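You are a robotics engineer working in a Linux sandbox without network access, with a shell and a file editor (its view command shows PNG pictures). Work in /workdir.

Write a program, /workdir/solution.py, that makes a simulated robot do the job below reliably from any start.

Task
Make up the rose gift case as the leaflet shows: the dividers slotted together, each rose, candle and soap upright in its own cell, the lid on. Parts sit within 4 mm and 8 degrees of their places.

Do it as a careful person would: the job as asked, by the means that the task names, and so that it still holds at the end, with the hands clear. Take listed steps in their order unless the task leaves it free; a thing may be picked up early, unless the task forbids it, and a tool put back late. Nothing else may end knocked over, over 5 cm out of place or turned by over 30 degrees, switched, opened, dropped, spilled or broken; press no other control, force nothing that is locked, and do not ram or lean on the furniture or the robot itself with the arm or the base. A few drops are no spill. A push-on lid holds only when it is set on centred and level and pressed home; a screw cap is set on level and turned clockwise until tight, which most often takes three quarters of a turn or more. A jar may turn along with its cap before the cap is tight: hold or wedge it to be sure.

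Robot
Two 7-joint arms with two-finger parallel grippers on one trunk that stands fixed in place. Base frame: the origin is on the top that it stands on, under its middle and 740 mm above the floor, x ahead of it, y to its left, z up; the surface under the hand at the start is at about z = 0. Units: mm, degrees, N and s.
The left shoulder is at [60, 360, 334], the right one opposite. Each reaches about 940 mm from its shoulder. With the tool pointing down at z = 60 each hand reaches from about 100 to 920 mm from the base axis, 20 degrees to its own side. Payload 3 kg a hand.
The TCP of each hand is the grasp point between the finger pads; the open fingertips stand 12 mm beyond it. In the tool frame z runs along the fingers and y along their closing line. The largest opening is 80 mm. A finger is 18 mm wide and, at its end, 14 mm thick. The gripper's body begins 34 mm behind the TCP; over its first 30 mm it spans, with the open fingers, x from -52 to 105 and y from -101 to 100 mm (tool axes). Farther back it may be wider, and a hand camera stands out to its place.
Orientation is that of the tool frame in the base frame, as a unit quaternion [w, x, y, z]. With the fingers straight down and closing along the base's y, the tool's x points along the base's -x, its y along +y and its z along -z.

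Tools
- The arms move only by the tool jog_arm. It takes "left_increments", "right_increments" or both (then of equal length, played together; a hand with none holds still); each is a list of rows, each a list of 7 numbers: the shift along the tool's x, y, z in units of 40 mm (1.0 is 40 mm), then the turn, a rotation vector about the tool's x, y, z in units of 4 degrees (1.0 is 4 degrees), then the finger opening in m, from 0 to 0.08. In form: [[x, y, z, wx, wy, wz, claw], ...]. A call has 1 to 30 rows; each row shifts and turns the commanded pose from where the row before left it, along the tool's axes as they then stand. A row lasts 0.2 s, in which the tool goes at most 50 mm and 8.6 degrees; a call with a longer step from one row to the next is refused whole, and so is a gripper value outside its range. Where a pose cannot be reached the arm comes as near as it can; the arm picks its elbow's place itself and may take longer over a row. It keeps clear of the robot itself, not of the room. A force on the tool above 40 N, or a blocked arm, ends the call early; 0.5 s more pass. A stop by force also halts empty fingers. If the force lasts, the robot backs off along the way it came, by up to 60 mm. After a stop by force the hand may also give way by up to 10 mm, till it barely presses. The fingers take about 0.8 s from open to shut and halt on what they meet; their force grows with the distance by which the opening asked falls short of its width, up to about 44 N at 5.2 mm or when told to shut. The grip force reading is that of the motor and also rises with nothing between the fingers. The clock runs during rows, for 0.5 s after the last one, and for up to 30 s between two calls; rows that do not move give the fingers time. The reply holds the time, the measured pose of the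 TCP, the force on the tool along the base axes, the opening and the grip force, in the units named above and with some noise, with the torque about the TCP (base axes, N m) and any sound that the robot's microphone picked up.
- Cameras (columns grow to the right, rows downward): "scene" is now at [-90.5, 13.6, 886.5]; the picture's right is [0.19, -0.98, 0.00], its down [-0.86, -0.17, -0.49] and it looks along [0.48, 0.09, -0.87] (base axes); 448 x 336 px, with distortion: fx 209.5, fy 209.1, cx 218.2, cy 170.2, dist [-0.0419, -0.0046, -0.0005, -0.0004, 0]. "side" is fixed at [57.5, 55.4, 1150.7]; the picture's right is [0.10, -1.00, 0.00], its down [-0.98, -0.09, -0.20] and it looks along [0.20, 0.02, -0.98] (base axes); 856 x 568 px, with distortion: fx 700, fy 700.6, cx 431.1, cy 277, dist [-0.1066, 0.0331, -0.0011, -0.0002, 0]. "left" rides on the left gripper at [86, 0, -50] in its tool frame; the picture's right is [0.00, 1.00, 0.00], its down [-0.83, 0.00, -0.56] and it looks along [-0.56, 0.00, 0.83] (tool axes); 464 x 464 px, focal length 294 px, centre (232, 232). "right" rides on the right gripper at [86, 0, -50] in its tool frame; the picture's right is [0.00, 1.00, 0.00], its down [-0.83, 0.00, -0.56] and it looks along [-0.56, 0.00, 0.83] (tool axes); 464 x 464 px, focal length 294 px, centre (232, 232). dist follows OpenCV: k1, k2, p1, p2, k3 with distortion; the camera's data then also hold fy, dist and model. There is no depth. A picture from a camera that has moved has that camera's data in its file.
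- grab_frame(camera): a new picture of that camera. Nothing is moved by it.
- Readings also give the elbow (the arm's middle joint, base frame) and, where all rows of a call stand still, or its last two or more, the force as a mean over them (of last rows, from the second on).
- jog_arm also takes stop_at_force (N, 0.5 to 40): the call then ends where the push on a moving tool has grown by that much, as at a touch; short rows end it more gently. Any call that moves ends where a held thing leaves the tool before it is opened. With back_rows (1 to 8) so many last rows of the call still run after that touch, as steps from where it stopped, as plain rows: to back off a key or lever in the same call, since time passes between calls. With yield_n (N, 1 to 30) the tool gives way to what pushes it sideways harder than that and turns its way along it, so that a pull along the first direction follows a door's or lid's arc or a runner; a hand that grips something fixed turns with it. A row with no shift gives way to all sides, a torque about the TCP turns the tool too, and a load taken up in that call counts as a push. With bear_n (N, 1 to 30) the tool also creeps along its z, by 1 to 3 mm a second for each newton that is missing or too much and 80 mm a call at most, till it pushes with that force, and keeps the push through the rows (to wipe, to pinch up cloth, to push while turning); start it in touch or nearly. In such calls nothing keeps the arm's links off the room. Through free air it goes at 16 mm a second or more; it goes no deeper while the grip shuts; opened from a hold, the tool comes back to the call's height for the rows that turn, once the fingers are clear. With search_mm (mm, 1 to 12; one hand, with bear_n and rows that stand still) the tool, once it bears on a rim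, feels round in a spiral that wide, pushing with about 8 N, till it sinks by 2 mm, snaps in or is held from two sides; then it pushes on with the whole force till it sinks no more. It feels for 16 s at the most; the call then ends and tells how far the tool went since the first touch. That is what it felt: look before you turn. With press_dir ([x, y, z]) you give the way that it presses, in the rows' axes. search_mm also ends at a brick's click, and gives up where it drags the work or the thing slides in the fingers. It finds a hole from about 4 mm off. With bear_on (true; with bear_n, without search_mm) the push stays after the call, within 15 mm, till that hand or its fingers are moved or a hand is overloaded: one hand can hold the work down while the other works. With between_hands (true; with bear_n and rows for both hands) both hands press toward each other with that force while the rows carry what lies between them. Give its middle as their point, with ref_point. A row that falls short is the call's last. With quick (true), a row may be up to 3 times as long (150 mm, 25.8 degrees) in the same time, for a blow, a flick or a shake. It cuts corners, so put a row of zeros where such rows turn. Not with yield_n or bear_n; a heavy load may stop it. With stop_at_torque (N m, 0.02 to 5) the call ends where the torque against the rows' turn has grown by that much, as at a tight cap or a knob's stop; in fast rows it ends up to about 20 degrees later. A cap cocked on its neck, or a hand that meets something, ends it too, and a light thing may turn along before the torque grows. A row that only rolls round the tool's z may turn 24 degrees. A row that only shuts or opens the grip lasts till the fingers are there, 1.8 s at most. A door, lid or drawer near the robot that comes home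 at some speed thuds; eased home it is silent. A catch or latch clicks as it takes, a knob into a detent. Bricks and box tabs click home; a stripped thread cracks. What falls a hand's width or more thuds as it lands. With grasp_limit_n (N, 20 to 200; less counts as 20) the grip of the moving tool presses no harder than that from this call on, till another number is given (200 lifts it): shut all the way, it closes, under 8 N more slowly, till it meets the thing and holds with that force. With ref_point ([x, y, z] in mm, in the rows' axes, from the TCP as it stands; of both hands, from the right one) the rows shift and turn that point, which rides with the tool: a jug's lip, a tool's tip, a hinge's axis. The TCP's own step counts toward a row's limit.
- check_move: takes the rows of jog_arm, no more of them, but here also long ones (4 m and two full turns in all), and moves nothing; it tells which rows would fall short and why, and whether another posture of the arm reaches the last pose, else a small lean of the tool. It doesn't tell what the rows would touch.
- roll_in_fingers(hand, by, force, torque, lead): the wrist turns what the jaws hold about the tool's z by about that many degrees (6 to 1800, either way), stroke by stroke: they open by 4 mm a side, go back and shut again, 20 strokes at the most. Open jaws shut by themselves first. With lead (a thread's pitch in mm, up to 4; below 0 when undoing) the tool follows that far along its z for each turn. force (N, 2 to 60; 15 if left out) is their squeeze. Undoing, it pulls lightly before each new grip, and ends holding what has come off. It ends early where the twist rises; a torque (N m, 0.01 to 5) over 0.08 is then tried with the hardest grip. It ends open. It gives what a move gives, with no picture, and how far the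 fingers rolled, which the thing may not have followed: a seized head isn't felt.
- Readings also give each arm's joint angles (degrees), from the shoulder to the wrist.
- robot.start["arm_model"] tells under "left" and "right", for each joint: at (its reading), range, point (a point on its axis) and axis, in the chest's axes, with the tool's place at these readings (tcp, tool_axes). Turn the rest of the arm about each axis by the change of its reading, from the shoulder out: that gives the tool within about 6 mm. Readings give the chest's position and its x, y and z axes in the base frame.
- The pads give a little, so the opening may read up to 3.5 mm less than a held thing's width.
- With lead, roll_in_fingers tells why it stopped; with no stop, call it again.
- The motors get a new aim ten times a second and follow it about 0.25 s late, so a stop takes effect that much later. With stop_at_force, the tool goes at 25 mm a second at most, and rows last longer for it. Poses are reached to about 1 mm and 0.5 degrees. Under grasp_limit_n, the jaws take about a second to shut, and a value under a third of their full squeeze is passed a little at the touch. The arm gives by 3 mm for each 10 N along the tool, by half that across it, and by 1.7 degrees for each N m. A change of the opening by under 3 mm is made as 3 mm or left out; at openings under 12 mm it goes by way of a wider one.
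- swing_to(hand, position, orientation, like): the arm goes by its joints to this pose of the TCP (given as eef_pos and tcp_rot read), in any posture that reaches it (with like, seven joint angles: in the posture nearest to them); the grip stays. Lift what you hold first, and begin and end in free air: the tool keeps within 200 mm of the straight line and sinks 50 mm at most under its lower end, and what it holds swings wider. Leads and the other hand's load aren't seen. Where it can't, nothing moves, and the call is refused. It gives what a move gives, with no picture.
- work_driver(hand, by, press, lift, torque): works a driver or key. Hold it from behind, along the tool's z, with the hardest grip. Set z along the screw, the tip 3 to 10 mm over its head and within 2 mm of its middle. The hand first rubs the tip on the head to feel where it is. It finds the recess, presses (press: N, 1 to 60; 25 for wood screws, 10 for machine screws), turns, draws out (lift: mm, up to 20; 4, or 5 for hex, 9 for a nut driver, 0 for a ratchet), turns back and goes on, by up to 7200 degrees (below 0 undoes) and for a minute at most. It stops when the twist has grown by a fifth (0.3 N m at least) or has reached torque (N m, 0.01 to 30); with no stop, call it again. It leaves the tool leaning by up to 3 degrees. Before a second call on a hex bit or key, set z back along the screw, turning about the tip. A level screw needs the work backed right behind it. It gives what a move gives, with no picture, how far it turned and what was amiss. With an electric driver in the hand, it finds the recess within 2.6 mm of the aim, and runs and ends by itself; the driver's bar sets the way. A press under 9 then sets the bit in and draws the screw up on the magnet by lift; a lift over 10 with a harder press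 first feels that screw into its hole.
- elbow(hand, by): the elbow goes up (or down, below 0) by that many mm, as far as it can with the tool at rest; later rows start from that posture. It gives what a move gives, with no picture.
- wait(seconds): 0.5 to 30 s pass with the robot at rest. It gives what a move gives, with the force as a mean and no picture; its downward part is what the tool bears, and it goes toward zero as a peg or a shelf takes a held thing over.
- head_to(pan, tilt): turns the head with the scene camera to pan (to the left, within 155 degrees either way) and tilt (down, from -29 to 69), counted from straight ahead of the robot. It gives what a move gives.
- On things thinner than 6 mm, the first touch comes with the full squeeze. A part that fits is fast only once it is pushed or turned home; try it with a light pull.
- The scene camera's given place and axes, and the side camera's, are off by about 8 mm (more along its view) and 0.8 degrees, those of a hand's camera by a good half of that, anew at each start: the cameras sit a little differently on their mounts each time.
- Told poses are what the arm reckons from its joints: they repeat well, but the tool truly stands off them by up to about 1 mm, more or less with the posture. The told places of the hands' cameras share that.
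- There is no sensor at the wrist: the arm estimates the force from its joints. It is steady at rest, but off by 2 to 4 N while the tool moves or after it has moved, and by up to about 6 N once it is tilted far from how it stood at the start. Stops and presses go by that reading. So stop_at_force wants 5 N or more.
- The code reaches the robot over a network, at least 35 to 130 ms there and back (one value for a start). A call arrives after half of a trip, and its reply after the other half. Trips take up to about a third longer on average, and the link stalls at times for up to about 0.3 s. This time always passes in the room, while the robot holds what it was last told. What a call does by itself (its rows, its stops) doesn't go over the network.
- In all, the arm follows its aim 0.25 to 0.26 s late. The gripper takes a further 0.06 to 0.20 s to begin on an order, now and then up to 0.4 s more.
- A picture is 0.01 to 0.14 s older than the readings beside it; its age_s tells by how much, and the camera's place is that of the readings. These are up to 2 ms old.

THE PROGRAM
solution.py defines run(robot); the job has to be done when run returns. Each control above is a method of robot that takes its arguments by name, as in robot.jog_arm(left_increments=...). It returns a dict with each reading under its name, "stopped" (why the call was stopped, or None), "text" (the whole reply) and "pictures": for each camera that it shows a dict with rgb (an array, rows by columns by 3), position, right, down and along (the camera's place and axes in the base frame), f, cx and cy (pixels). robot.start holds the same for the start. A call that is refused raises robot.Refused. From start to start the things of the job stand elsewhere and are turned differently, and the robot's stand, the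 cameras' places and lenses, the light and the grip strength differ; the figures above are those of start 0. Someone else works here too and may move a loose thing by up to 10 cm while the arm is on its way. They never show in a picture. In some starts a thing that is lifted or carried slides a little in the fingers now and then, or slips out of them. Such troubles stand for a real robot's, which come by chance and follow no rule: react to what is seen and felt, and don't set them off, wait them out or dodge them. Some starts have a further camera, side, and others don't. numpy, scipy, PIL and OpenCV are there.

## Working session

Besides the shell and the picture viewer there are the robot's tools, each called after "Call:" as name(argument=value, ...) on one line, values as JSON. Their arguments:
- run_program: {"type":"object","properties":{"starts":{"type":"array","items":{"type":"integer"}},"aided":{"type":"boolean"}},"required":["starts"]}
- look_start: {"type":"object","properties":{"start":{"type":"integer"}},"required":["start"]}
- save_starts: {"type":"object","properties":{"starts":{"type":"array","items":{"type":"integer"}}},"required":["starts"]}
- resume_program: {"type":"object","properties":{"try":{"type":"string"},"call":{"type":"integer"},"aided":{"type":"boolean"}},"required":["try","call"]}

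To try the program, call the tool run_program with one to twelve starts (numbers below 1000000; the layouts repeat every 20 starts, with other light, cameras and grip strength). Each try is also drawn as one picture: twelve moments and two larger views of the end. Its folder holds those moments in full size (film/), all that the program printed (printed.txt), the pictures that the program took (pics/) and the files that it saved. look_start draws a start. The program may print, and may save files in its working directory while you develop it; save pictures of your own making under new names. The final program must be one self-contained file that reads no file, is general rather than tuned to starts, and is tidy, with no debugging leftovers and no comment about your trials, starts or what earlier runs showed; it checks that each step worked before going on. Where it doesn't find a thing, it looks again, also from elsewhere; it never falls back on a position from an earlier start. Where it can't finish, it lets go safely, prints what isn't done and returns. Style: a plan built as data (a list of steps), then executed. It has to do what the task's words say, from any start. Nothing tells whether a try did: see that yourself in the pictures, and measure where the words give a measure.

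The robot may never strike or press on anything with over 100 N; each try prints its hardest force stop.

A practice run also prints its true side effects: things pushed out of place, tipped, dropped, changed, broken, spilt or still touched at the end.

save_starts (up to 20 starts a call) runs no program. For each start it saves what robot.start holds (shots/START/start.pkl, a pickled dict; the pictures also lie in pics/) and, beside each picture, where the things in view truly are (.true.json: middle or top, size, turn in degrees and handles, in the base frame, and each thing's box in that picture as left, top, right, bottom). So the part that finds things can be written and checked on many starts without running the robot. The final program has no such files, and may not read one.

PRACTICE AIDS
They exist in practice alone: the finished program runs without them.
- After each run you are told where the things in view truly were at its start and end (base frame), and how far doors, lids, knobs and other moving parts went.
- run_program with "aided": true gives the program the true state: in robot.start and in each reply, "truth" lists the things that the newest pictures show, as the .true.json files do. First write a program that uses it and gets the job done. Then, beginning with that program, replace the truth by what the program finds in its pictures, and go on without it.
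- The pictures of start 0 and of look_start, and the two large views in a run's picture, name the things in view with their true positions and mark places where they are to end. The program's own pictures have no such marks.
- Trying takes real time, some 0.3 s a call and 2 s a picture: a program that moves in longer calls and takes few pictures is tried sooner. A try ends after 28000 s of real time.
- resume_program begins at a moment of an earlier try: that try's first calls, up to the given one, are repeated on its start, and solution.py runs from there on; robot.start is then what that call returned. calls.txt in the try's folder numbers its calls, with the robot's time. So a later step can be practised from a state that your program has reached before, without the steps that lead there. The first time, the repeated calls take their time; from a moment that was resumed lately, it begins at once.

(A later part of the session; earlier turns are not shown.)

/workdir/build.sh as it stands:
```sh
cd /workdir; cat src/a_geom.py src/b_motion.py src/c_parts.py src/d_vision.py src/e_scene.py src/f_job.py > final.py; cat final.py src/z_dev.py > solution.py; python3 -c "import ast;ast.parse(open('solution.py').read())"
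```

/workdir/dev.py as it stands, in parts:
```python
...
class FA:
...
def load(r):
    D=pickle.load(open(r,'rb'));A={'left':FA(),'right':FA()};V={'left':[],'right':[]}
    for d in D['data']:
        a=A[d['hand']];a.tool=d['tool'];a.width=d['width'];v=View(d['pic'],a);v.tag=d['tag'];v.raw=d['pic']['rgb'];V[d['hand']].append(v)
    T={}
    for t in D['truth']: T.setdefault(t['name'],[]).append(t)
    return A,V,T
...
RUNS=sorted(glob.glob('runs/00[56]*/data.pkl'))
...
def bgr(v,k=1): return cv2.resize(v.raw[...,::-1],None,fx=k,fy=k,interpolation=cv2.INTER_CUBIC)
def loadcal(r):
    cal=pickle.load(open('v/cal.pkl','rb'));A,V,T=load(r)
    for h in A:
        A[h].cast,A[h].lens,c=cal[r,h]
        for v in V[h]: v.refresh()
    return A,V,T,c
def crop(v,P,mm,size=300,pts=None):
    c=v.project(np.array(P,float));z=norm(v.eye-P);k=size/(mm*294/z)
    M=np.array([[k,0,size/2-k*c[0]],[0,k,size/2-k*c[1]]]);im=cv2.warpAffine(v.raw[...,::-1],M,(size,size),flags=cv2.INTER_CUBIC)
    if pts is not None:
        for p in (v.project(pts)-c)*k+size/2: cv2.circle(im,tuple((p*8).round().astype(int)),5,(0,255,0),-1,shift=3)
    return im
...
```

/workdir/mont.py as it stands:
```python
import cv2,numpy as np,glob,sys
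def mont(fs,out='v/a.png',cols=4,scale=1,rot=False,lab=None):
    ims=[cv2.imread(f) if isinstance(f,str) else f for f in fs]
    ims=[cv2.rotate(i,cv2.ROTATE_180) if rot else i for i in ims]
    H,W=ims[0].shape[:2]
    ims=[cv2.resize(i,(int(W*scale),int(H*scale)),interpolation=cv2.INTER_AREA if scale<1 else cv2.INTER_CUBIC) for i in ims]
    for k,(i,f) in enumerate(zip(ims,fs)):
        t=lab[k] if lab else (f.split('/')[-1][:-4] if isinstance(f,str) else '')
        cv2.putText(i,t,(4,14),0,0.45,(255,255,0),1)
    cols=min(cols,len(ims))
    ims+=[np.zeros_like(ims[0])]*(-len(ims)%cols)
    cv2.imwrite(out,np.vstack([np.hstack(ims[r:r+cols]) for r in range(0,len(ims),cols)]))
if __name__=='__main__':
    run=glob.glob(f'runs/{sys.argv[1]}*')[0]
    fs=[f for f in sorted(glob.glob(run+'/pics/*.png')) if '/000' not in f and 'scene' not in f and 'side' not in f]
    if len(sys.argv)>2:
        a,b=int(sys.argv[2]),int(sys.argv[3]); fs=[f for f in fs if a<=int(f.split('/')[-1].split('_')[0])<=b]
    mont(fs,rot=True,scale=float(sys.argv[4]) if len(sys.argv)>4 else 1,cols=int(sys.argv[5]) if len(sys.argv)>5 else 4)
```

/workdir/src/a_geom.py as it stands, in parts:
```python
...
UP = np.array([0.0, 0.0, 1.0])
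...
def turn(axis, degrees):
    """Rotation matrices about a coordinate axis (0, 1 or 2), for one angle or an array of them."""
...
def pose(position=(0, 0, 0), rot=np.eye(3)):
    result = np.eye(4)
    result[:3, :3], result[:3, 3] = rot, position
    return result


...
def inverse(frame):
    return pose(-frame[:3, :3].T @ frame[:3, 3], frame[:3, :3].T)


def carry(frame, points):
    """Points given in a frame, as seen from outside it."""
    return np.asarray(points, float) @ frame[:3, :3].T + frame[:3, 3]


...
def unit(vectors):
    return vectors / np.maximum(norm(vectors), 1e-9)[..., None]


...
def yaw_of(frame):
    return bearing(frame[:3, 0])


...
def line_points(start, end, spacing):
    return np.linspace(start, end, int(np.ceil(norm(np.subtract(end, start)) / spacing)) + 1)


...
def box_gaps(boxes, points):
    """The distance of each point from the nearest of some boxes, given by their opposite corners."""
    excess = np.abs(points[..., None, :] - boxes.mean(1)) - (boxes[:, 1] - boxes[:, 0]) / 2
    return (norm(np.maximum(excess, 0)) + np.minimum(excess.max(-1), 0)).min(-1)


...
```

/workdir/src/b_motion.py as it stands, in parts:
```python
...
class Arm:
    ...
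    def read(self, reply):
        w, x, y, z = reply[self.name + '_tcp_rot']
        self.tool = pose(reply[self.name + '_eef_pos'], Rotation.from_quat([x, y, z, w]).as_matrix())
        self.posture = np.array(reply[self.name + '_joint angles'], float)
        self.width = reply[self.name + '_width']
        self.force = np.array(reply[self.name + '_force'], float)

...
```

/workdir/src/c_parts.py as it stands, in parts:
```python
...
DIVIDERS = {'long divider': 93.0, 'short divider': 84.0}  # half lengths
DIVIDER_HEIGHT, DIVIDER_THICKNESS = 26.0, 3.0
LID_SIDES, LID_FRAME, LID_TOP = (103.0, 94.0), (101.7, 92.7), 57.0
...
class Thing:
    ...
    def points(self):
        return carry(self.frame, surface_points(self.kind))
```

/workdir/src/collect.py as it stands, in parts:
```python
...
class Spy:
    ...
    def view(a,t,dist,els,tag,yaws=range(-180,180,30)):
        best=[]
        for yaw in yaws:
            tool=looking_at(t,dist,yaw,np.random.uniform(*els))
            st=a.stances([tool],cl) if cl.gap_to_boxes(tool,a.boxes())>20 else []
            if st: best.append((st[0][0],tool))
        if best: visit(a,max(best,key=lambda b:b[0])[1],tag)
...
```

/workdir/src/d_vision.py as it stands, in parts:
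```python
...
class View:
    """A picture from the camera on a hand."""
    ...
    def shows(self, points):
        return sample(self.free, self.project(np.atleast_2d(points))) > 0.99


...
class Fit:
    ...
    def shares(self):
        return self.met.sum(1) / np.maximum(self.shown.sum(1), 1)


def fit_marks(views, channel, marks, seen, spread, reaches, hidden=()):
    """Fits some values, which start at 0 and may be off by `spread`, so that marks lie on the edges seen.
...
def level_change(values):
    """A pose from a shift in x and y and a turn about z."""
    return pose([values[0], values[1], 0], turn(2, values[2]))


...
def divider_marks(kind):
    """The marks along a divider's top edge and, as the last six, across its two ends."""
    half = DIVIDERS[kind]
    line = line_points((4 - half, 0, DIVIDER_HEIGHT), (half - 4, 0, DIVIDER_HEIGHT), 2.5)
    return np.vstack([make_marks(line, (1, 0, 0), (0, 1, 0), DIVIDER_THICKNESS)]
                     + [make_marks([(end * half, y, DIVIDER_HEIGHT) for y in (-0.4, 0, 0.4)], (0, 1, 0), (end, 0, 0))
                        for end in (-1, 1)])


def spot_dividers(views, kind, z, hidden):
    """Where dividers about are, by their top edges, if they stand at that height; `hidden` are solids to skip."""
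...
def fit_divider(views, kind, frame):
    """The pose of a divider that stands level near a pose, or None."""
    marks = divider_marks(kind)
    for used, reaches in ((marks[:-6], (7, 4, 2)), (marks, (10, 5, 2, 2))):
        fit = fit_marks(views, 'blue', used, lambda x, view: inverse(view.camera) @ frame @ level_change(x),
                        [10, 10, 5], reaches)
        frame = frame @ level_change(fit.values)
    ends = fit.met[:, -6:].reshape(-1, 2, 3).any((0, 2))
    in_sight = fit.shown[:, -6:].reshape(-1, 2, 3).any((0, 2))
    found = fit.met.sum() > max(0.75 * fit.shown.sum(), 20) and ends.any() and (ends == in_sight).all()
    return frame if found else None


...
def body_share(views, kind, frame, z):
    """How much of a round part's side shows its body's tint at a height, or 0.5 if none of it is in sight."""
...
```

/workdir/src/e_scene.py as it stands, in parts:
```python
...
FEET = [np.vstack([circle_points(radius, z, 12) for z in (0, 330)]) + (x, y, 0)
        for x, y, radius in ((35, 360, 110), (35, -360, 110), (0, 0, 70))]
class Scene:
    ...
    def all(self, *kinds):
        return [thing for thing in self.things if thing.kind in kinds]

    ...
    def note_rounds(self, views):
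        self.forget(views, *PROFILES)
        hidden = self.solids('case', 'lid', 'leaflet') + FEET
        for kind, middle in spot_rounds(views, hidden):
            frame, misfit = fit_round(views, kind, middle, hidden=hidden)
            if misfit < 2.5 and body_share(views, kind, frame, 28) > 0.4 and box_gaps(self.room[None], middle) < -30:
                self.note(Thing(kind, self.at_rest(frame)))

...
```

Call:
run_program(starts=[2,7], aided=true)

```text
start 2: the program ran to its end; ended at 74 s after 74 calls; force stops 0; side effects: none; picture: runs/007_start2/film.png
truly, at the start (base frame, mm): gift case middle [382.0, -26.0, 16.0], turned -170.0 degrees; long divider middle [206.0, 270.0, 21.0], turned -84.0 degrees; short divider middle [230.0, -330.0, 21.0], turned -90.0 degrees; long divider middle [246.0, 274.0, 21.0], turned -84.0 degrees; short divider middle [270.0, -330.0, 21.0], turned -90.0 degrees; votive candle middle [319.0, -194.0, 24.0], turned -40.0 degrees; votive candle middle [339.0, -316.0, 28.0], turned -77.0 degrees; rose bloom middle [278.0, -479.0, 18.0], turned -180.0 degrees; rose bloom middle [403.0, -252.0, 29.0], turned -90.0 degrees; rose bloom middle [403.0, -330.0, 29.0], turned -90.0 degrees; rose bloom middle [403.0, -408.0, 29.0], turned -90.0 degrees; round soap middle [485.0, -262.0, 27.0], turned -136.0 degrees; round soap middle [476.0, -330.0, 27.0], turned -90.0 degrees; rose bloom middle [492.0, -406.0, 29.0], turned 134.0 degrees; clear case lid middle [366.0, 339.0, 48.0], turned -79.0 degrees; gift case leaflet middle [627.0, -5.0, 133.0], turned -91.0 degrees
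truly, at the end (base frame, mm): gift case middle [382.0, -26.0, 16.0], turned -170.0 degrees; long divider middle [206.0, 270.0, 21.0], turned -84.0 degrees; short divider middle [230.0, -330.0, 21.0], turned -90.0 degrees; long divider middle [246.0, 274.0, 21.0], turned -84.0 degrees; short divider middle [270.0, -330.0, 21.0], turned -90.0 degrees; votive candle middle [319.0, -194.0, 24.0], turned -40.0 degrees; votive candle middle [339.0, -316.0, 28.0], turned -77.0 degrees; rose bloom middle [278.0, -479.0, 18.0], turned -180.0 degrees; rose bloom middle [403.0, -252.0, 29.0], turned -90.0 degrees; rose bloom middle [403.0, -330.0, 29.0], turned -90.0 degrees; rose bloom middle [403.0, -408.0, 29.0], turned -90.0 degrees; round soap middle [485.0, -262.0, 27.0], turned -136.0 degrees; round soap middle [476.0, -330.0, 27.0], turned -90.0 degrees; rose bloom middle [492.0, -406.0, 29.0], turned 134.0 degrees; clear case lid middle [366.0, 339.0, 48.0], turned -79.0 degrees; gift case parts board middle [336.0, 283.0, 9.0], turned -84.0 degrees
Traceback (most recent call last):
  File "solution.py", line 1677, in run
    try: _run(Spy(robot))
         ~~~~^^^^^^^^^^^^
  File "solution.py", line 1625, in run
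    (job.set_divider if step.kind in DIVIDERS else job.set_round if step.kind in PROFILES else job.set_lid)(step)
    ~~~~~~~~~~~~~~~~~~~~~~~~~~~~~~~~~~~~~~~~~~~~~~~~~~~~~~~~~~~~~~~~~~~~~~~~~~~~~~~~~~~~~~~~~~~~~~~~~~~~~~~^^^^^^
  File "solution.py", line 1445, in set_divider
    thing = max(self.loose(step.kind), key=lambda thing: thing.frame[0, 3])
ValueError: max() iterable argument is empty

start 7: the program ran to its end; ended at 78 s after 75 calls; force stops 0; side effects: none; picture: runs/007_start7/film.png
truly, at the start (base frame, mm): gift case middle [389.0, -7.0, 16.0], turned 6.0 degrees; long divider middle [207.0, 243.0, 21.0], turned -87.0 degrees; short divider middle [223.0, -278.0, 21.0], turned -91.0 degrees; long divider middle [247.0, 245.0, 21.0], turned -87.0 degrees; short divider middle [263.0, -279.0, 21.0], turned -91.0 degrees; votive candle middle [317.0, -170.0, 28.0], turned 113.0 degrees; votive candle middle [311.0, -259.0, 28.0], turned -115.0 degrees; rose bloom middle [310.0, -346.0, 29.0], turned 145.0 degrees; rose bloom middle [398.0, -204.0, 29.0], turned -91.0 degrees; rose bloom middle [394.0, -268.0, 29.0], turned 23.0 degrees; rose bloom middle [383.0, -399.0, 29.0], turned 3.0 degrees; round soap middle [484.0, -176.0, 27.0], turned 142.0 degrees; round soap middle [469.0, -284.0, 27.0], turned -91.0 degrees; rose bloom middle [466.0, -346.0, 29.0], turned -29.0 degrees; clear case lid middle [387.0, 253.0, 48.0], turned -87.0 degrees; gift case leaflet middle [624.0, 6.0, 133.0], turned -90.0 degrees
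truly, at the end (base frame, mm): gift case middle [389.0, -7.0, 16.0], turned 6.0 degrees; long divider middle [207.0, 243.0, 21.0], turned -87.0 degrees; short divider middle [223.0, -278.0, 21.0], turned -91.0 degrees; long divider middle [247.0, 245.0, 21.0], turned -87.0 degrees; short divider middle [263.0, -279.0, 21.0], turned -91.0 degrees; votive candle middle [317.0, -170.0, 28.0], turned 113.0 degrees; votive candle middle [311.0, -259.0, 28.0], turned -115.0 degrees; rose bloom middle [310.0, -346.0, 29.0], turned 145.0 degrees; rose bloom middle [398.0, -204.0, 29.0], turned -91.0 degrees; rose bloom middle [394.0, -268.0, 29.0], turned 23.0 degrees; rose bloom middle [383.0, -399.0, 29.0], turned 3.0 degrees; round soap middle [484.0, -176.0, 27.0], turned 142.0 degrees; round soap middle [469.0, -284.0, 27.0], turned -91.0 degrees; rose bloom middle [466.0, -346.0, 29.0], turned -29.0 degrees; clear case lid middle [387.0, 253.0, 48.0], turned -87.0 degrees; gift case parts board middle [337.0, 250.0, 9.0], turned -87.0 degrees
Traceback (most recent call last):
  File "solution.py", line 1677, in run
    try: _run(Spy(robot))
         ~~~~^^^^^^^^^^^^
  File "solution.py", line 1625, in run
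    (job.set_divider if step.kind in DIVIDERS else job.set_round if step.kind in PROFILES else job.set_lid)(step)
    ~~~~~~~~~~~~~~~~~~~~~~~~~~~~~~~~~~~~~~~~~~~~~~~~~~~~~~~~~~~~~~~~~~~~~~~~~~~~~~~~~~~~~~~~~~~~~~~~~~~~~~~^^^^^^
  File "solution.py", line 1445, in set_divider
    thing = max(self.loose(step.kind), key=lambda thing: thing.frame[0, 3])
ValueError: max() iterable argument is empty
```

```bash
cd /workdir && wc -l src/*.py && cat >> dev.py <<'E'
def rep(run):
    D=pickle.load(open(glob.glob(f'runs/{run}/data.pkl')[0],'rb'))
    class L(list):
        def __getitem__(s,k):
            if isinstance(k,slice): return [s[i] for i in range(*k.indices(len(s)))]
            d=list.__getitem__(s,k)
            if 'v' not in d:
                a=FA();a.tool=d['tool'];a.width=d['width'];a.name=d['hand']
                last=[e for e in D['data'] if e['hand']==d['hand']][-1];a.lens=last['lens'];a.cast=last['cast']
                p=dict(d['pic']);p['rgb']=cv2.imdecode(p['rgb'],1);v=View(p,a);v.raw=p['rgb'];v.tag=d['tag'];v.truth=d['truth'] or [];v.things=[Thing(*t) for t in d['things']];v.held=d['held'];v.n=k;d['v']=v
            return d['v']
    return L(D['data'])
def solids(v,*k): return [t.points() for t in v.things if t.kind in k]
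E
cat > sh.py <<'E'
exec(open('dev.py').read())
V=rep(sys.argv[1]);ks=eval(sys.argv[2]);sc=float(sys.argv[3]) if len(sys.argv)>3 else 1
mont([bgr(V[k]) for k in ks],cols=int(sys.argv[4]) if len(sys.argv)>4 else 4,scale=sc,lab=[f'{k} {V[k].tag[-30:]}' for k in ks])
E
grep -v '##' runs/007_start2/log.txt | cut -c1-900 | tail -22 | head -8; grep '##' runs/007_start2/log.txt | cut -c1-150 | head -40; python3 sh.py 007_start2 'range(10,18)' .8
```

```text
  265 src/a_geom.py
  338 src/b_motion.py
   57 src/c_parts.py
   74 src/collect.py
  435 src/d_vision.py
  184 src/e_scene.py
  352 src/f_job.py
   53 src/z_dev.py
 1758 total
  pic 11 prepare/calibrate
  pic 12 prepare/calibrate
  pic 13 prepare/calibrate
  pic 14 prepare/calibrate
  pic 15 prepare/calibrate
[[-400. -780.    0.]
 [ 690.  720. 2000.]] [('case', array([381., -25.,   0.]), 0), ('leaflet', array([530.,   0.,   0.]), 0), ('lid', array([365., 339.,   7.]), 1), ('long divider', array([246., 274.,  21.]), 0), ('long divider', array([206., 270.,  21.]), 0), ('short divider', array([ 230., -330.,   21.]), 0), ('short divider', array([ 270., -330.,   21.]), 0)]
===== long divider at (0, 0.5)
  ## 1 jog_a l 1.4 [519.9  72.  329.9] [ 24  -1   8 120   0  61  32] 4 F [ 2.5 -0.5 -1.3] w 80.0  
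  ## 2 jog_a r 2.1 [ 433.7 -337.   335.5] [  2 -31   2 148   1  62   3] 1 F [-0.1 -0.2  0.2] w 80.0  
  ## 3 swing l 4.2 [349.9 470.  339.7] [-21 -45   0 157   0  68  -1] 0 F [ 2.4 -0.9  1.9] w 80.0  
  ## 5 jog_a r 5.9 [ 431.8 -420.1  355.9] [ -4 -13  -4 127  -1  94   2] 5 F [ 0.8  2.2 -0.1] w 80.0  
  ## 9 jog_a r 9.1 [ 432.5 -223.9  356.5] [  7 -11   8 124  10  93  17] 6 F [ 0.2 -2.3  0.9] w 80.0  
  ## 13 jog_a r 12.4 [429.6   0.1 356.3] [ 20  10  22 100   8  95  22] 7 F [ 0.7 -0.2  0.6] w 80.0  
  ## 17 jog_a r 16.2 [448.9  -6.5 277.5] [ 20  15  20 106   6  85  22] 4 F [-0.4  0.9  1.6] w 80.0  
  ## 21 jog_a r 19.1 [428.1  42.6 166.7] [32 32 18 98 -9 85 42] 5 F [-0.1 -1.3  2. ] w 80.0  
  ## 25 jog_a r 22.0 [388.5  -7.5 146.8] [ 28   9  19 138 -13  38  44] 5 F [-0.2  0.6  1.4] w 80.0  
  ## 29 jog_a r 24.9 [427.4 -55.2 178.9] [ 14   8  20 133  22  53  -4] 5 F [-0.4  0.2 -0.4] w 80.0  
  ## 32 swing r 28.1 [409.   34.  139.3] [ 13  34  41 108 -25  76 -11] 0 F [-0.3 -2.4  1.2] w 80.0  
  ## 35 swing r 34.4 [ 349.6 -469.9  339.7] [-21 -45   0 157   0  68  -1] 0 F [ 0.9 -0.4  0.9] w 80.0  
  ## 37 jog_a l 36.0 [431.9 420.1 355.4] [-16 -12   7 126   1  94   0] 5 F [-1.3  0.  -0.7] w 80.0  
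  ## 41 jog_a l 39.4 [427.1 194.7 354.9] [  1  -9  22 122   3  94  -5] 7 F [-0.4 -1.8  0.4] w 80.0  
  ## 45 jog_a l 42.6 [412.5 -24.1 355.2] [16 14 34 97 -4 98  2] 7 F [ 1.4  2.3 -0.2] w 80.0  
  ## 49 jog_a l 45.4 [435.9 -70.5 275.9] [ 21  28  33  91 -10  92   6] 4 F [ 0.4 -0.2  1.4] w 80.0  
  ## 53 jog_a l 48.1 [412.3 -19.6 185. ] [  7  14  38 126   0  52  -8] 4 F [ 1.  -0.5  2. ] w 80.0  
  ## 57 jog_a l 51.4 [390.8 -44.  143.8] [ 24  17  28 129 -20  43  50] 7 F [ 1.7 -0.1 -0.3] w 80.0  
  ## 61 jog_a l 54.9 [ 412.2 -117.5  153.9] [ 38  49  27  75 -25 102  20] 8 F [2.4 0.9 0.5] w 80.0  
  ## 65 jog_a l 58.0 [409.8 -82.7 137.8] [ 22  39  37  99 -24  79 -13] 6 F [ 2.3 -0.4  2. ] w 80.0  
  ## 68 swing l 70.0 [299.  196.5 226.8] [ 29 -20  13 155  -9  72  -6] 0 F [ 1.7 -2.2 -0.9] w 80.0  
  ## 72 jog_a l 73.1 [341.6 279.6 231.5] [ 17 -21  -4 154   4  72 -12] 6 F [ 0.2 -3.3  0.7] w 80.0  
```

View /workdir/v/a.png

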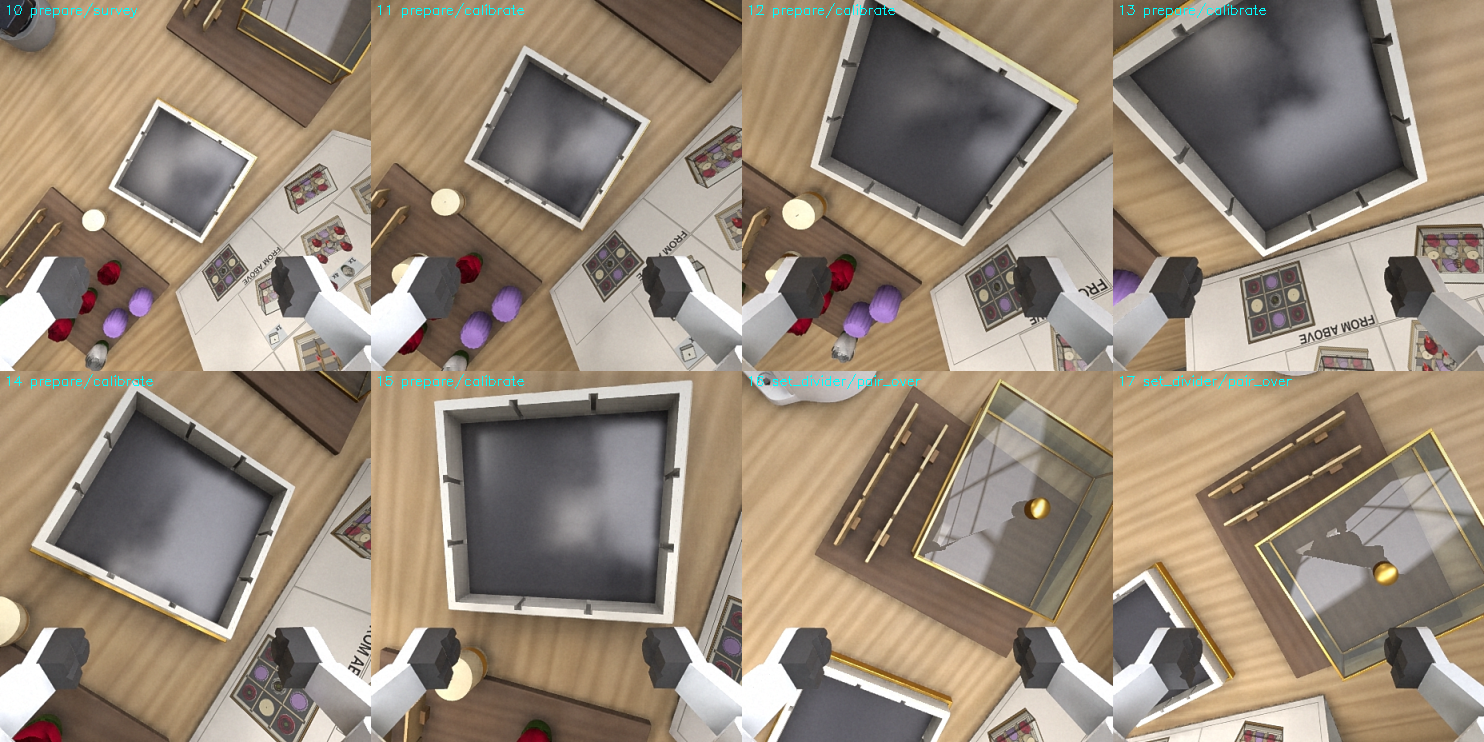

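```bash
cd /workdir && sed -i 's/^for f in(.a_geom.,.b_motion.,.c_parts.,.d_vision.)/for f in("a_geom","b_motion","c_parts","d_vision","e_scene")/' dev.py && cat > e5.py <<'E'
exec(open('dev.py').read())
V=rep('007_start2');vs=V[16:18];k='long divider'
hid=solids(vs[0],'case','lid','leaflet')+FEET
ims=[]
for f in spot_dividers(vs,k,8,hid):
    print(f[:3,3],yaw_of(f));frame=f
    marks=divider_marks(k)
    for used, reaches in ((marks[:-6], (7, 4, 2)), (marks, (10, 5, 2, 2))):
        fit = fit_marks(vs, 'blue', used, lambda x, view: inverse(view.camera) @ frame @ level_change(x),[10, 10, 5], reaches)
        frame = frame @ level_change(fit.values)
    print(frame[:3,3],fit.shares(),fit.met[:,-6:],fit.shown[:,-6:])
    for v in vs:
        for e in(-1,1): ims.append(crop(v,carry(frame,[e*85,0,26]),40,pts=carry(frame,marks[:,:3])))
mont(ims[:8])
E
python3 e5.py
```

```text
[245. 275.   8.] 96.00000000000001
[245.35 272.96   8.  ] [0.96 0.92] [[False False False  True  True  True]
 [False False False  True  True  True]] [[ True  True  True  True  True  True]
 [ True  True  True  True  True  True]]
[205.  272.5   8. ] 96.00000000000001
[205.54 268.87   8.  ] [0.94 0.94] [[False False False  True  True  True]
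 [False False False  True  True  True]] [[ True  True  True  True  True  True]
 [ True  True  True  True  True  True]]
[247.5 250.    8. ] 96.00000000000001
[248.26 245.57   8.  ] [0.78 0.82] [[False False False False False False]
 [False False False  True  True  True]] [[ True  True  True  True  True  True]
 [ True  True  True  True  True  True]]
```

View /workdir/v/a.png

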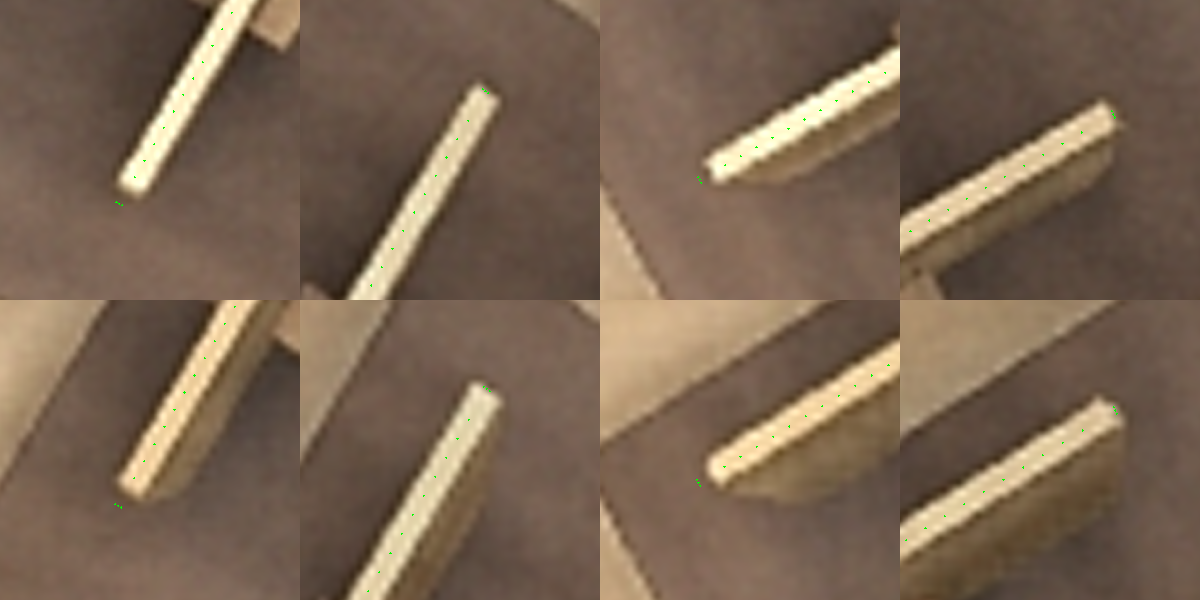

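```bash
cd /workdir && cat > e5.py <<'E'
exec(open('dev.py').read())
import collections
R=collections.defaultdict(list)
def meas(vs,k,frame):
    marks=divider_marks(k)
    for used, reaches in ((marks[:-6], (7, 4, 2)), (marks, (10, 6,5, 4))):
        fit = fit_marks(vs, 'blue', used, lambda x, view: inverse(view.camera) @ frame @ level_change(x)@pose(x[4]*UP)@np.diag([1+x[3]/DIVIDERS[k],1,1,1]),[10, 10, 5,5,5], reaches)
        frame = frame @ level_change(fit.values)
    R[k].append(fit.values[3:])
for r in RUNS:
    A,V,T,c=loadcal(r)
    for h,k in(('left','long divider'),('right','short divider')):
        for t in T[k]:
            f=pose([*t['centre'][:2],8],turn(2,t['yaw']));vs=[v for v in V[h] if v.shows(carry(f,[[-90,0,26],[90,0,26]])).all() and unit(v.eye-f[:3,3])[2]>.85]
            if len(vs)>1: meas(vs,k,f)
for k in R: print(k,np.array(R[k]).T,np.median(R[k],0))
E
python3 e5.py
```

```text
long divider [[-0.17 -0.68 -1.72 -1.57 -0.51 -1.01 -1.26 -1.46 -0.54 -1.37 -0.61 -0.61 -1.06 -1.13 -1.38 -1.24 -1.31 -0.93  1.63  2.1  -1.02 -1.03 -1.04 -1.46]
 [-1.91 -1.25  2.14  1.49 -2.91 -0.81  0.67  0.94 -1.44  0.87 -0.96 -1.16 -0.33  0.03  1.26  1.2   0.44 -1.11 -6.63 -8.85 -0.25 -0.14 -0.99  0.57]] [-1.03 -0.29]
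short divider [[ -7.03   0.39  -0.72  -0.83  -0.87  -1.09  -0.34  -0.59  -0.78  -0.69  -0.84  -0.79  -0.66  -0.62   0.16  -0.2   -0.47  -0.43  -1.    -1.42   0.    -0.12  -0.83  -0.47]
 [-13.03  -3.03   0.76   0.76  -0.55  -0.16  -0.95  -0.17   0.18   0.46  -1.04   1.    -0.19  -0.76  -2.73  -2.01  -2.52  -2.83   0.46   0.3   -2.66  -2.36  -1.44  -0.82]] [-0.68 -0.79]
```

```bash
cd /workdir && python3 - <<'E'
s=open('src/d_vision.py').read()
s=s.replace('''    half = DIVIDERS[kind]
    line = line_points((4 - half''','''    half = DIVIDERS[kind] - DIVIDER_BEVEL
    line = line_points((4 - half''').replace("max(0.75 * fit.shown.sum(), 20)","max(0.82 * fit.shown.sum(), 20)")
open('src/d_vision.py','w').write(s)
s=open('src/c_parts.py').read()
s=s.replace("DIVIDER_HEIGHT, DIVIDER_THICKNESS = 26.0, 3.0","DIVIDER_HEIGHT, DIVIDER_THICKNESS, DIVIDER_BEVEL = 26.0, 3.0, 0.9")
open('src/c_parts.py','w').write(s)
s=open('src/e_scene.py').read()
s=s.replace("""            if misfit < 2.5 and body_share(views, kind, frame, 28) > 0.4 and box_gaps(self.room[None], middle) < -30:""","""            on_table = box_gaps(self.room[None], middle + 100 * UP) < -30
            if misfit < 2.5 and on_table and body_share(views, kind, frame, 28) > 0.4:""")
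open('src/e_scene.py','w').write(s)
E
sh build.sh
```

```text
(no output)
```

Call:
run_program(starts=[2,7], aided=true)

```text
start 2: the program ran to its end; ended at 120 s after 111 calls; force stops 0; side effects: giftcase long1 is still touched; picture: runs/008_start2/film.png
truly, at the start (base frame, mm): gift case middle [382.0, -26.0, 16.0], turned -170.0 degrees; long divider middle [206.0, 270.0, 21.0], turned -84.0 degrees; short divider middle [230.0, -330.0, 21.0], turned -90.0 degrees; long divider middle [246.0, 274.0, 21.0], turned -84.0 degrees; short divider middle [270.0, -330.0, 21.0], turned -90.0 degrees; votive candle middle [319.0, -194.0, 24.0], turned -40.0 degrees; votive candle middle [339.0, -316.0, 28.0], turned -77.0 degrees; rose bloom middle [278.0, -479.0, 18.0], turned -180.0 degrees; rose bloom middle [403.0, -252.0, 29.0], turned -90.0 degrees; rose bloom middle [403.0, -330.0, 29.0], turned -90.0 degrees; rose bloom middle [403.0, -408.0, 29.0], turned -90.0 degrees; round soap middle [485.0, -262.0, 27.0], turned -136.0 degrees; round soap middle [476.0, -330.0, 27.0], turned -90.0 degrees; rose bloom middle [492.0, -406.0, 29.0], turned 134.0 degrees; clear case lid middle [366.0, 339.0, 48.0], turned -79.0 degrees; gift case leaflet middle [627.0, -5.0, 133.0], turned -91.0 degrees
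truly, at the end (base frame, mm): gift case middle [382.0, -26.0, 16.0], turned -170.0 degrees; long divider middle [206.0, 270.0, 21.0], turned -84.0 degrees; short divider middle [230.0, -330.0, 21.0], turned -90.0 degrees; long divider middle [365.0, -62.0, 236.0], turned -43.0 degrees; short divider middle [270.0, -330.0, 21.0], turned -90.0 degrees; votive candle middle [319.0, -194.0, 24.0], turned -40.0 degrees; votive candle middle [339.0, -316.0, 28.0], turned -77.0 degrees; rose bloom middle [278.0, -479.0, 18.0], turned -180.0 degrees; rose bloom middle [403.0, -252.0, 29.0], turned -90.0 degrees; rose bloom middle [403.0, -330.0, 29.0], turned -90.0 degrees; rose bloom middle [403.0, -408.0, 29.0], turned -90.0 degrees; round soap middle [485.0, -262.0, 27.0], turned -136.0 degrees; round soap middle [476.0, -330.0, 27.0], turned -90.0 degrees; rose bloom middle [492.0, -406.0, 29.0], turned 134.0 degrees; clear case lid middle [366.0, 339.0, 48.0], turned -79.0 degrees; gift case leaflet middle [627.0, -5.0, 133.0], turned -91.0 degrees
long divider at (0, 0.5) the long divider is not where it was
long divider at (0, -0.5) the left arm finds no way to [445. -41.  34.]

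start 7: the program ran to its end; ended at 232 s after 207 calls; force stops 0; side effects: giftcase short1 is still touched; picture: runs/008_start7/film.png
truly, at the start (base frame, mm): gift case middle [389.0, -7.0, 16.0], turned 6.0 degrees; long divider middle [207.0, 243.0, 21.0], turned -87.0 degrees; short divider middle [223.0, -278.0, 21.0], turned -91.0 degrees; long divider middle [247.0, 245.0, 21.0], turned -87.0 degrees; short divider middle [263.0, -279.0, 21.0], turned -91.0 degrees; votive candle middle [317.0, -170.0, 28.0], turned 113.0 degrees; votive candle middle [311.0, -259.0, 28.0], turned -115.0 degrees; rose bloom middle [310.0, -346.0, 29.0], turned 145.0 degrees; rose bloom middle [398.0, -204.0, 29.0], turned -91.0 degrees; rose bloom middle [394.0, -268.0, 29.0], turned 23.0 degrees; rose bloom middle [383.0, -399.0, 29.0], turned 3.0 degrees; round soap middle [484.0, -176.0, 27.0], turned 142.0 degrees; round soap middle [469.0, -284.0, 27.0], turned -91.0 degrees; rose bloom middle [466.0, -346.0, 29.0], turned -29.0 degrees; clear case lid middle [387.0, 253.0, 48.0], turned -87.0 degrees; gift case leaflet middle [624.0, 6.0, 133.0], turned -90.0 degrees
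truly, at the end (base frame, mm): gift case middle [389.0, -7.0, 16.0], turned 6.0 degrees; long divider middle [393.0, -34.0, 18.0], turned 6.0 degrees; short divider middle [223.0, -278.0, 21.0], turned -92.0 degrees; long divider middle [385.0, 20.0, 18.0], turned -174.0 degrees; short divider middle [528.0, -77.0, 241.0], turned -77.0 degrees; votive candle middle [323.0, -169.0, 28.0], turned 112.0 degrees; votive candle middle [316.0, -258.0, 28.0], turned -117.0 degrees; rose bloom middle [344.0, -340.0, 26.0], turned 104.0 degrees; rose bloom middle [402.0, -204.0, 29.0], turned -94.0 degrees; rose bloom middle [394.0, -268.0, 29.0], turned 23.0 degrees; rose bloom middle [383.0, -398.0, 29.0], turned 2.0 degrees; round soap middle [485.0, -175.0, 27.0], turned 139.0 degrees; round soap middle [472.0, -284.0, 27.0], turned -92.0 degrees; rose bloom middle [469.0, -346.0, 29.0], turned -29.0 degrees; clear case lid middle [387.0, 253.0, 48.0], turned -87.0 degrees; gift case leaflet middle [624.0, 6.0, 133.0], turned -90.0 degrees
short divider at (0.5, 0) the right arm finds no way to [414.  50.  25.]
```

```bash
cd /workdir; sed -n '/=====/,$p' runs/008_start7/log.txt | grep -v '^  pic.*pair_over' | cut -c1-190 | sed 's/jog_a/j/; s/  */ /g' | head -120
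```

```text
===== long divider at (0, 0.5)
 ## 69 swing l 72.8 [292.7 167.5 227. ] [ 36 -18 11 152 -10 72 -6] 0 F [-0.2 -0.3 -0.7] w 80.0 
 ## 73 j l 76.1 [344.1 246.9 231.3] [ 24 -19 -5 152 3 71 -12] 6 F [-1.2 -0.5 -0.3] w 80.0 
hold [-18. 0. 31.] 180.0 180.0
 ## 76 j l 82.3 [344.1 246.8 231.2] [ 24 -19 -5 152 3 71 -12] 2 F [-1.1 -0.5 -0.3] w 19.5 
 ## 77 swing l 83.7 [343.9 246.5 321.1] [ 24 -26 -4 144 3 86 -10] 0 F [ 0.6 1.4 -0.9] w 19.5 
 ## 78 swing l 87.0 [382.9 168.8 114. ] [-13 4 53 155 114 2 -10] 0 F [-1.4 1.2 1.7] w 19.5 
 ## 79 swing l 88.6 [247.7 227.4 98.9] [-27 12 74 158 145 -22 -8] 0 F [-0.8 -0.5 -0.2] w 19.5 
 ## 80 swing l 89.4 [248.1 227.2 98.9] [-28 13 74 158 145 -22 -8] 0 F [-0.8 -0.5 -0.1] w 19.5 
 pic 18 <module>/set_divider/come_over
refit [0.4 0.6 0. ] -0.02
 ## 84 j l 91.7 [247.1 228.1 78.2] [-14 14 62 160 136 -18 3] 2 F [-0.2 0.1 -1.7] w 19.5 
 ## 85 j l 93.9 [247.1 228.3 38.2] [ 24 15 29 163 116 -8 29] 8 F [-1.4 1.1 -0.3] w 19.5 
 ## 86 j l 94.7 [247.9 228.2 39.3] [ 23 15 30 164 116 -8 29] 1 F [-1.8 0.5 -1. ] w 19.5 
 pic 19 at grasp
 ## 89 j l 97.2 [247.9 228.1 39.3] [ 23 15 30 164 116 -8 29] 2 F [-1.8 0.4 -0.8] w 2.2 
hold [-17.9 -0.5 31.3] 179.84 179.79 2.2
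 pic 20 gripped
 ## 92 j l 99.5 [247.8 227.7 54.6] [ 2 15 49 162 122 -14 19] 2 F [-1.9 0.9 0.8] w 2.2 
 ## 93 j l 100.7 [247.8 228. 99.9] [-31 14 78 159 143 -22 -7] 3 F [-1.7 -0.1 -3.4] w 2.2 
 pic 21 lifted
 ## swing_to REFUSED it found no way there; nothing moved
 ## 97 swing l 107.4 [247.8 228. 99.9] [-31 14 78 159 143 -22 -7] 0 F [-1.8 -0.1 -3.2] w 2.2 
 ## 98 swing l 110.2 [590.3 145.3 586.1] [-16 -19 48 130 59 -23 42] 0 F [-1.3 -1.4 0.4] w 2.2 
 ## 99 swing l 111.2 [577.1 131.7 651.6] [-16 -22 46 128 51 -22 47] 0 F [-2. -3.2 0.3] w 2.2 
 ## 100 swing l 114.1 [367.9 19. 171.8] [ 8 1 40 145 -1 35 55] 0 F [ 0.1 1. -0.3] w 2.2 
 ## 101 swing l 115.3 [368.6 18.2 81.4] [ 19 17 26 144 -20 22 68] 0 F [-1.2 -0.2 1.7] w 2.2 
 pic 22 <module>/set_divider/hover_over
 ## 105 j l 117.7 [367.7 18.7 67.3] [ 20 19 24 144 -22 20 70] 2 F [-1.7 -0.1 0.6] w 2.2 
 ## 106 j l 118.5 [368.3 18.1 66.7] [ 20 19 24 143 -22 20 70] 1 F [-2.6 0.6 0.2] w 2.2 
 pic 23 low
settled (np.float64(0.2632251228871513), np.float64(0.05125827147611633))
 ## 109 j l 123.0 [368.3 18. 36.9] [ 24 24 19 142 -27 17 74] 13 F [-0.3 1.1 0.1] w 2.2 
left 0.0 [-0.3 1.1 0.1] [-0.2 -0.3 -0.1]
 pic 24 in
 ## 112 j l 125.4 [368.3 17.9 37. ] [ 24 24 19 142 -27 17 74] 2 F [-0.2 1.2 0.2] w 14.1 
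 ## 113 j l 127.0 [368.5 18.5 86.9] [ 19 16 26 144 -18 23 67] 5 F [-1.2 2.8 1.1] w 14.1 
 ## 114 swing l 129.7 [456.1 -24.9 143.1] [ 18 32 25 104 2 73 -11] 0 F [-0.7 1.3 -0.2] w 14.1 
 ## 118 j l 133.3 [372.3 -89.6 135.4] [ 44 33 22 103 -33 80 6] 8 F [-0.3 -0.7 -1.1] w 14.1 
===== long divider at (0, -0.5)
 ## 121 swing l 137.1 [269. 164.4 226.5] [ 37 -21 14 155 -8 72 -6] 0 F [-0.8 -0.9 -1.3] w 14.1 
 ## 125 j l 140.3 [323.7 242.8 231.4] [ 25 -22 -4 155 3 72 -12] 6 F [-0.9 -0.5 -0.4] w 14.1 
hold [-45. 0. 31.] 180.0 180.0
 ## 128 j l 145.5 [323.7 242.5 231.4] [ 25 -22 -3 155 3 72 -12] 2 F [-0.9 -0.4 -0.5] w 20.2 
 ## 129 swing l 149.3 [278.2 122.8 99.8] [ 91 4 -56 158 -124 -3 -64] 0 F [-1.6 1. 1.1] w 20.2 
 ## 130 swing l 150.7 [209.9 198.1 99.2] [ 112 11 -75 159 -150 -21 -79] 0 F [ 0. -0.2 0.5] w 20.2 
 pic 29 <module>/set_divider/come_over
refit [0.6 0.2 0. ] -0.07
 ## 134 j l 153.1 [208.6 199. 77.5] [ 96 13 -61 161 -139 -17 -92] 2 F [-1.2 1.1 -0.3] w 20.2 
 ## 135 j l 155.3 [208.7 198.8 38.8] [ 54 14 -25 164 -120 -7 -118] 8 F [-1.5 1.2 -0.8] w 20.2 
 pic 30 at grasp
 ## 138 j l 157.7 [208.6 198.7 39. ] [ 52 14 -23 164 -120 -6 -117] 2 F [-1.1 1. -1.3] w 2.2 
hold [-45.1 0.5 31. ] 179.59 -179.87 2.2
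 pic 31 gripped
 ## 141 j l 160.0 [208.7 199.3 53.6] [ 76 13 -46 164 -124 -11 -112] 2 F [-0.5 1.6 -0.3] w 2.2 
 ## 142 j l 161.2 [208.4 199.4 98.6] [ 115 11 -78 160 -148 -20 -81] 3 F [-1.2 1.1 0.5] w 2.2 
 pic 32 lifted
 ## swing_to REFUSED it found no way there; nothing moved
 ## 146 swing l 164.0 [208.5 199.3 98.5] [ 115 11 -78 160 -148 -20 -81] 0 F [-1.2 1.2 0.6] w 2.2 
 ## swing_to REFUSED it found no way there; nothing moved
 ## swing_to REFUSED it found no way there; nothing moved
 ## 149 swing l 166.0 [208.5 199.4 98.5] [ 115 11 -78 160 -148 -20 -81] 0 F [-1.2 1.3 0.6] w 2.2 
 ## 150 swing l 168.8 [310.8 -18. 208.1] [ 55 -5 -10 151 -98 -1 -86] 0 F [-1.2 -0.1 -0.3] w 2.2 
 ## 151 swing l 171.8 [433.6 -26.9 149.8] [ -11 26 58 129 -44 42 -101] 0 F [0.1 1.3 0.2] w 2.2 
 ## 152 swing l 172.8 [437.4 -29.6 171.5] [ -18 30 66 126 -38 47 -102] 0 F [-0.6 0. -0.4] w 2.2 
 ## 153 swing l 174.1 [437. -29. 81.3] [ -7 38 51 125 -49 39 -95] 0 F [-1. 0.6 1.3] w 2.2 
 pic 33 <module>/set_divider/hover_over
 ## 157 j l 176.5 [435.8 -30. 66.6] [ -5 40 49 124 -51 39 -94] 2 F [-0.2 1.1 0.2] w 2.2 
 ## 158 j l 177.3 [435.9 -29.8 66.7] [ -6 40 49 125 -51 38 -94] 1 F [-0.1 0.6 1.6] w 2.2 
 ## 159 j l 178.1 [435.1 -29.4 66.8] [ -6 40 49 125 -51 38 -94] 1 F [0.4 0. 1.4] w 2.2 
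 ## 160 j l 178.9 [435.1 -29.6 66.7] [ -5 40 49 125 -51 39 -94] 1 F [-0.5 0.7 0.9] w 2.2 
 ## 161 j l 179.7 [435.7 -29.6 65.5] [ -6 40 49 125 -51 38 -94] 1 F [-1.4 0. 0.5] w 2.2 
 pic 34 low
settled (np.float64(1.0025271224348147), np.float64(0.2312842877266413))
 ## 164 j l 184.1 [436.3 -29.7 35.8] [ -2 43 45 123 -55 36 -92] 13 F [-0.7 1.2 0.6] w 2.2 
left 0.0 [-0.7 1.2 0.6] [0.6 0.1 0.7]
 pic 35 in
 ## 167 j l 186.6 [436.1 -29.6 35.7] [ -2 43 45 123 -55 36 -92] 2 F [-1.1 0.7 0.7] w 14.1 
 ## 168 j l 188.2 [435.9 -29.8 85.5] [ -8 38 52 126 -49 40 -95] 5 F [-1.4 -0.3 0.7] w 14.1 
 ## 169 swing l 190.2 [399.5 -34.8 160.1] [ 5 22 46 123 -22 55 -46] 0 F [-0.7 0.4 -1. ] w 14.1 
 ## 173 j l 193.8 [371. -88.3 134. ] [ 36 36 31 103 -39 83 9] 8 F [-1.6 -0.7 -1.7] w 14.1 
===== short divider at (0.5, 0)
 ## 176 swing l 197.9 [380.2 444.7 337. ] [-16 -37 3 152 -3 69 0] 0 F [0.2 0.3 0.6] w 14.1 
 ## 177 swing l 199.1 [349.7 470.2 339.7] [-21 -45 0 157 0 68 -1] 0 F [-0.5 1.8 1.1] w 14.1 
 ## 179 j r 201.1 [ 361.8 -318.7 226.2] [ -7 -17 8 152 15 73 1] 6 F [-0.1 -0.8 -0.6] w 80.0 
 ## 183 j r 204.3 [ 338. -228. 231.3] [ 4 -20 24 152 2 71 6] 6 F [1.1 0.3 0. ] w 80.0 
hold [55. -0. 19.] 180.0 -0.0
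 ## 186 j r 210.6 [ 338.1 -228. 231.3] [ 4 -20 24 152 2 71 6] 2 F [1.2 0.4 0.1] w 20.2 
 ## 187 swing r 214.3 [ 345.1 -195.3 91.9] [-12 9 54 156 121 -8 -5] 0 F [ 1.6 0.8 -1.4] w 20.2 
 ## 188 swing r 215.6 [ 265.8 -223.1 87.5] [-14 14 58 155 144 -21 -11] 0 F [-1.5 -1. 1.1] w 20.2 
 pic 40 <module>/set_divider/come_over
refit [-1.8 0.3 0. ] 0.06
 ## 192 j r 217.9 [ 264.7 -225.8 65.5] [ -3 16 48 157 135 -17 -1] 2 F [-1.4 -1. 0.9] w 20.2 
 ## 193 j r 220.1 [ 264.6 -225.7 25.9] [ 28 19 21 158 122 -8 17] 8 F [0.4 1.1 0.4] w 20.2 
 ## 194 j r 220.9 [ 264.7 -225.8 27.2] [ 27 19 22 158 122 -8 17] 1 F [-0.6 1. -0.1] w 20.2 
 pic 41 at grasp
 ## 197 j r 223.3 [ 264.6 -225.8 27.1] [ 27 19 22 158 122 -8 17] 2 F [-1.5 0.9 1.3] w 15.7 
hold [54.6 0.5 19.1] 179.84 -0.2 15.7
 pic 42 gripped
 ## 200 j r 225.6 [ 265.1 -225.2 41.6] [ 12 18 36 158 125 -13 13] 2 F [-0.1 1.7 -3.7] w 15.7 
 ## 201 j r 226.8 [ 265. -225.4 87.2] [-17 15 61 156 142 -21 -9] 3 F [ 0.8 -1.3 -0.9] w 1.9 
 pic 43 lifted
 ## swing_to REFUSED it found no way there; nothing moved
 ## 205 swing r 232.0 [504.8 -34.2 272.8] [ 34 2 15 141 69 -15 60] 0 F [ 0.5 -0.1 0.2] w 1.9 
 ## swing_to REFUSED it found no way there; nothing moved
 ## swing_to REFUSED it found no way there; nothing moved
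TROUBLE the right arm finds no way to [414. 50. 25.]
cpu 35.2
```

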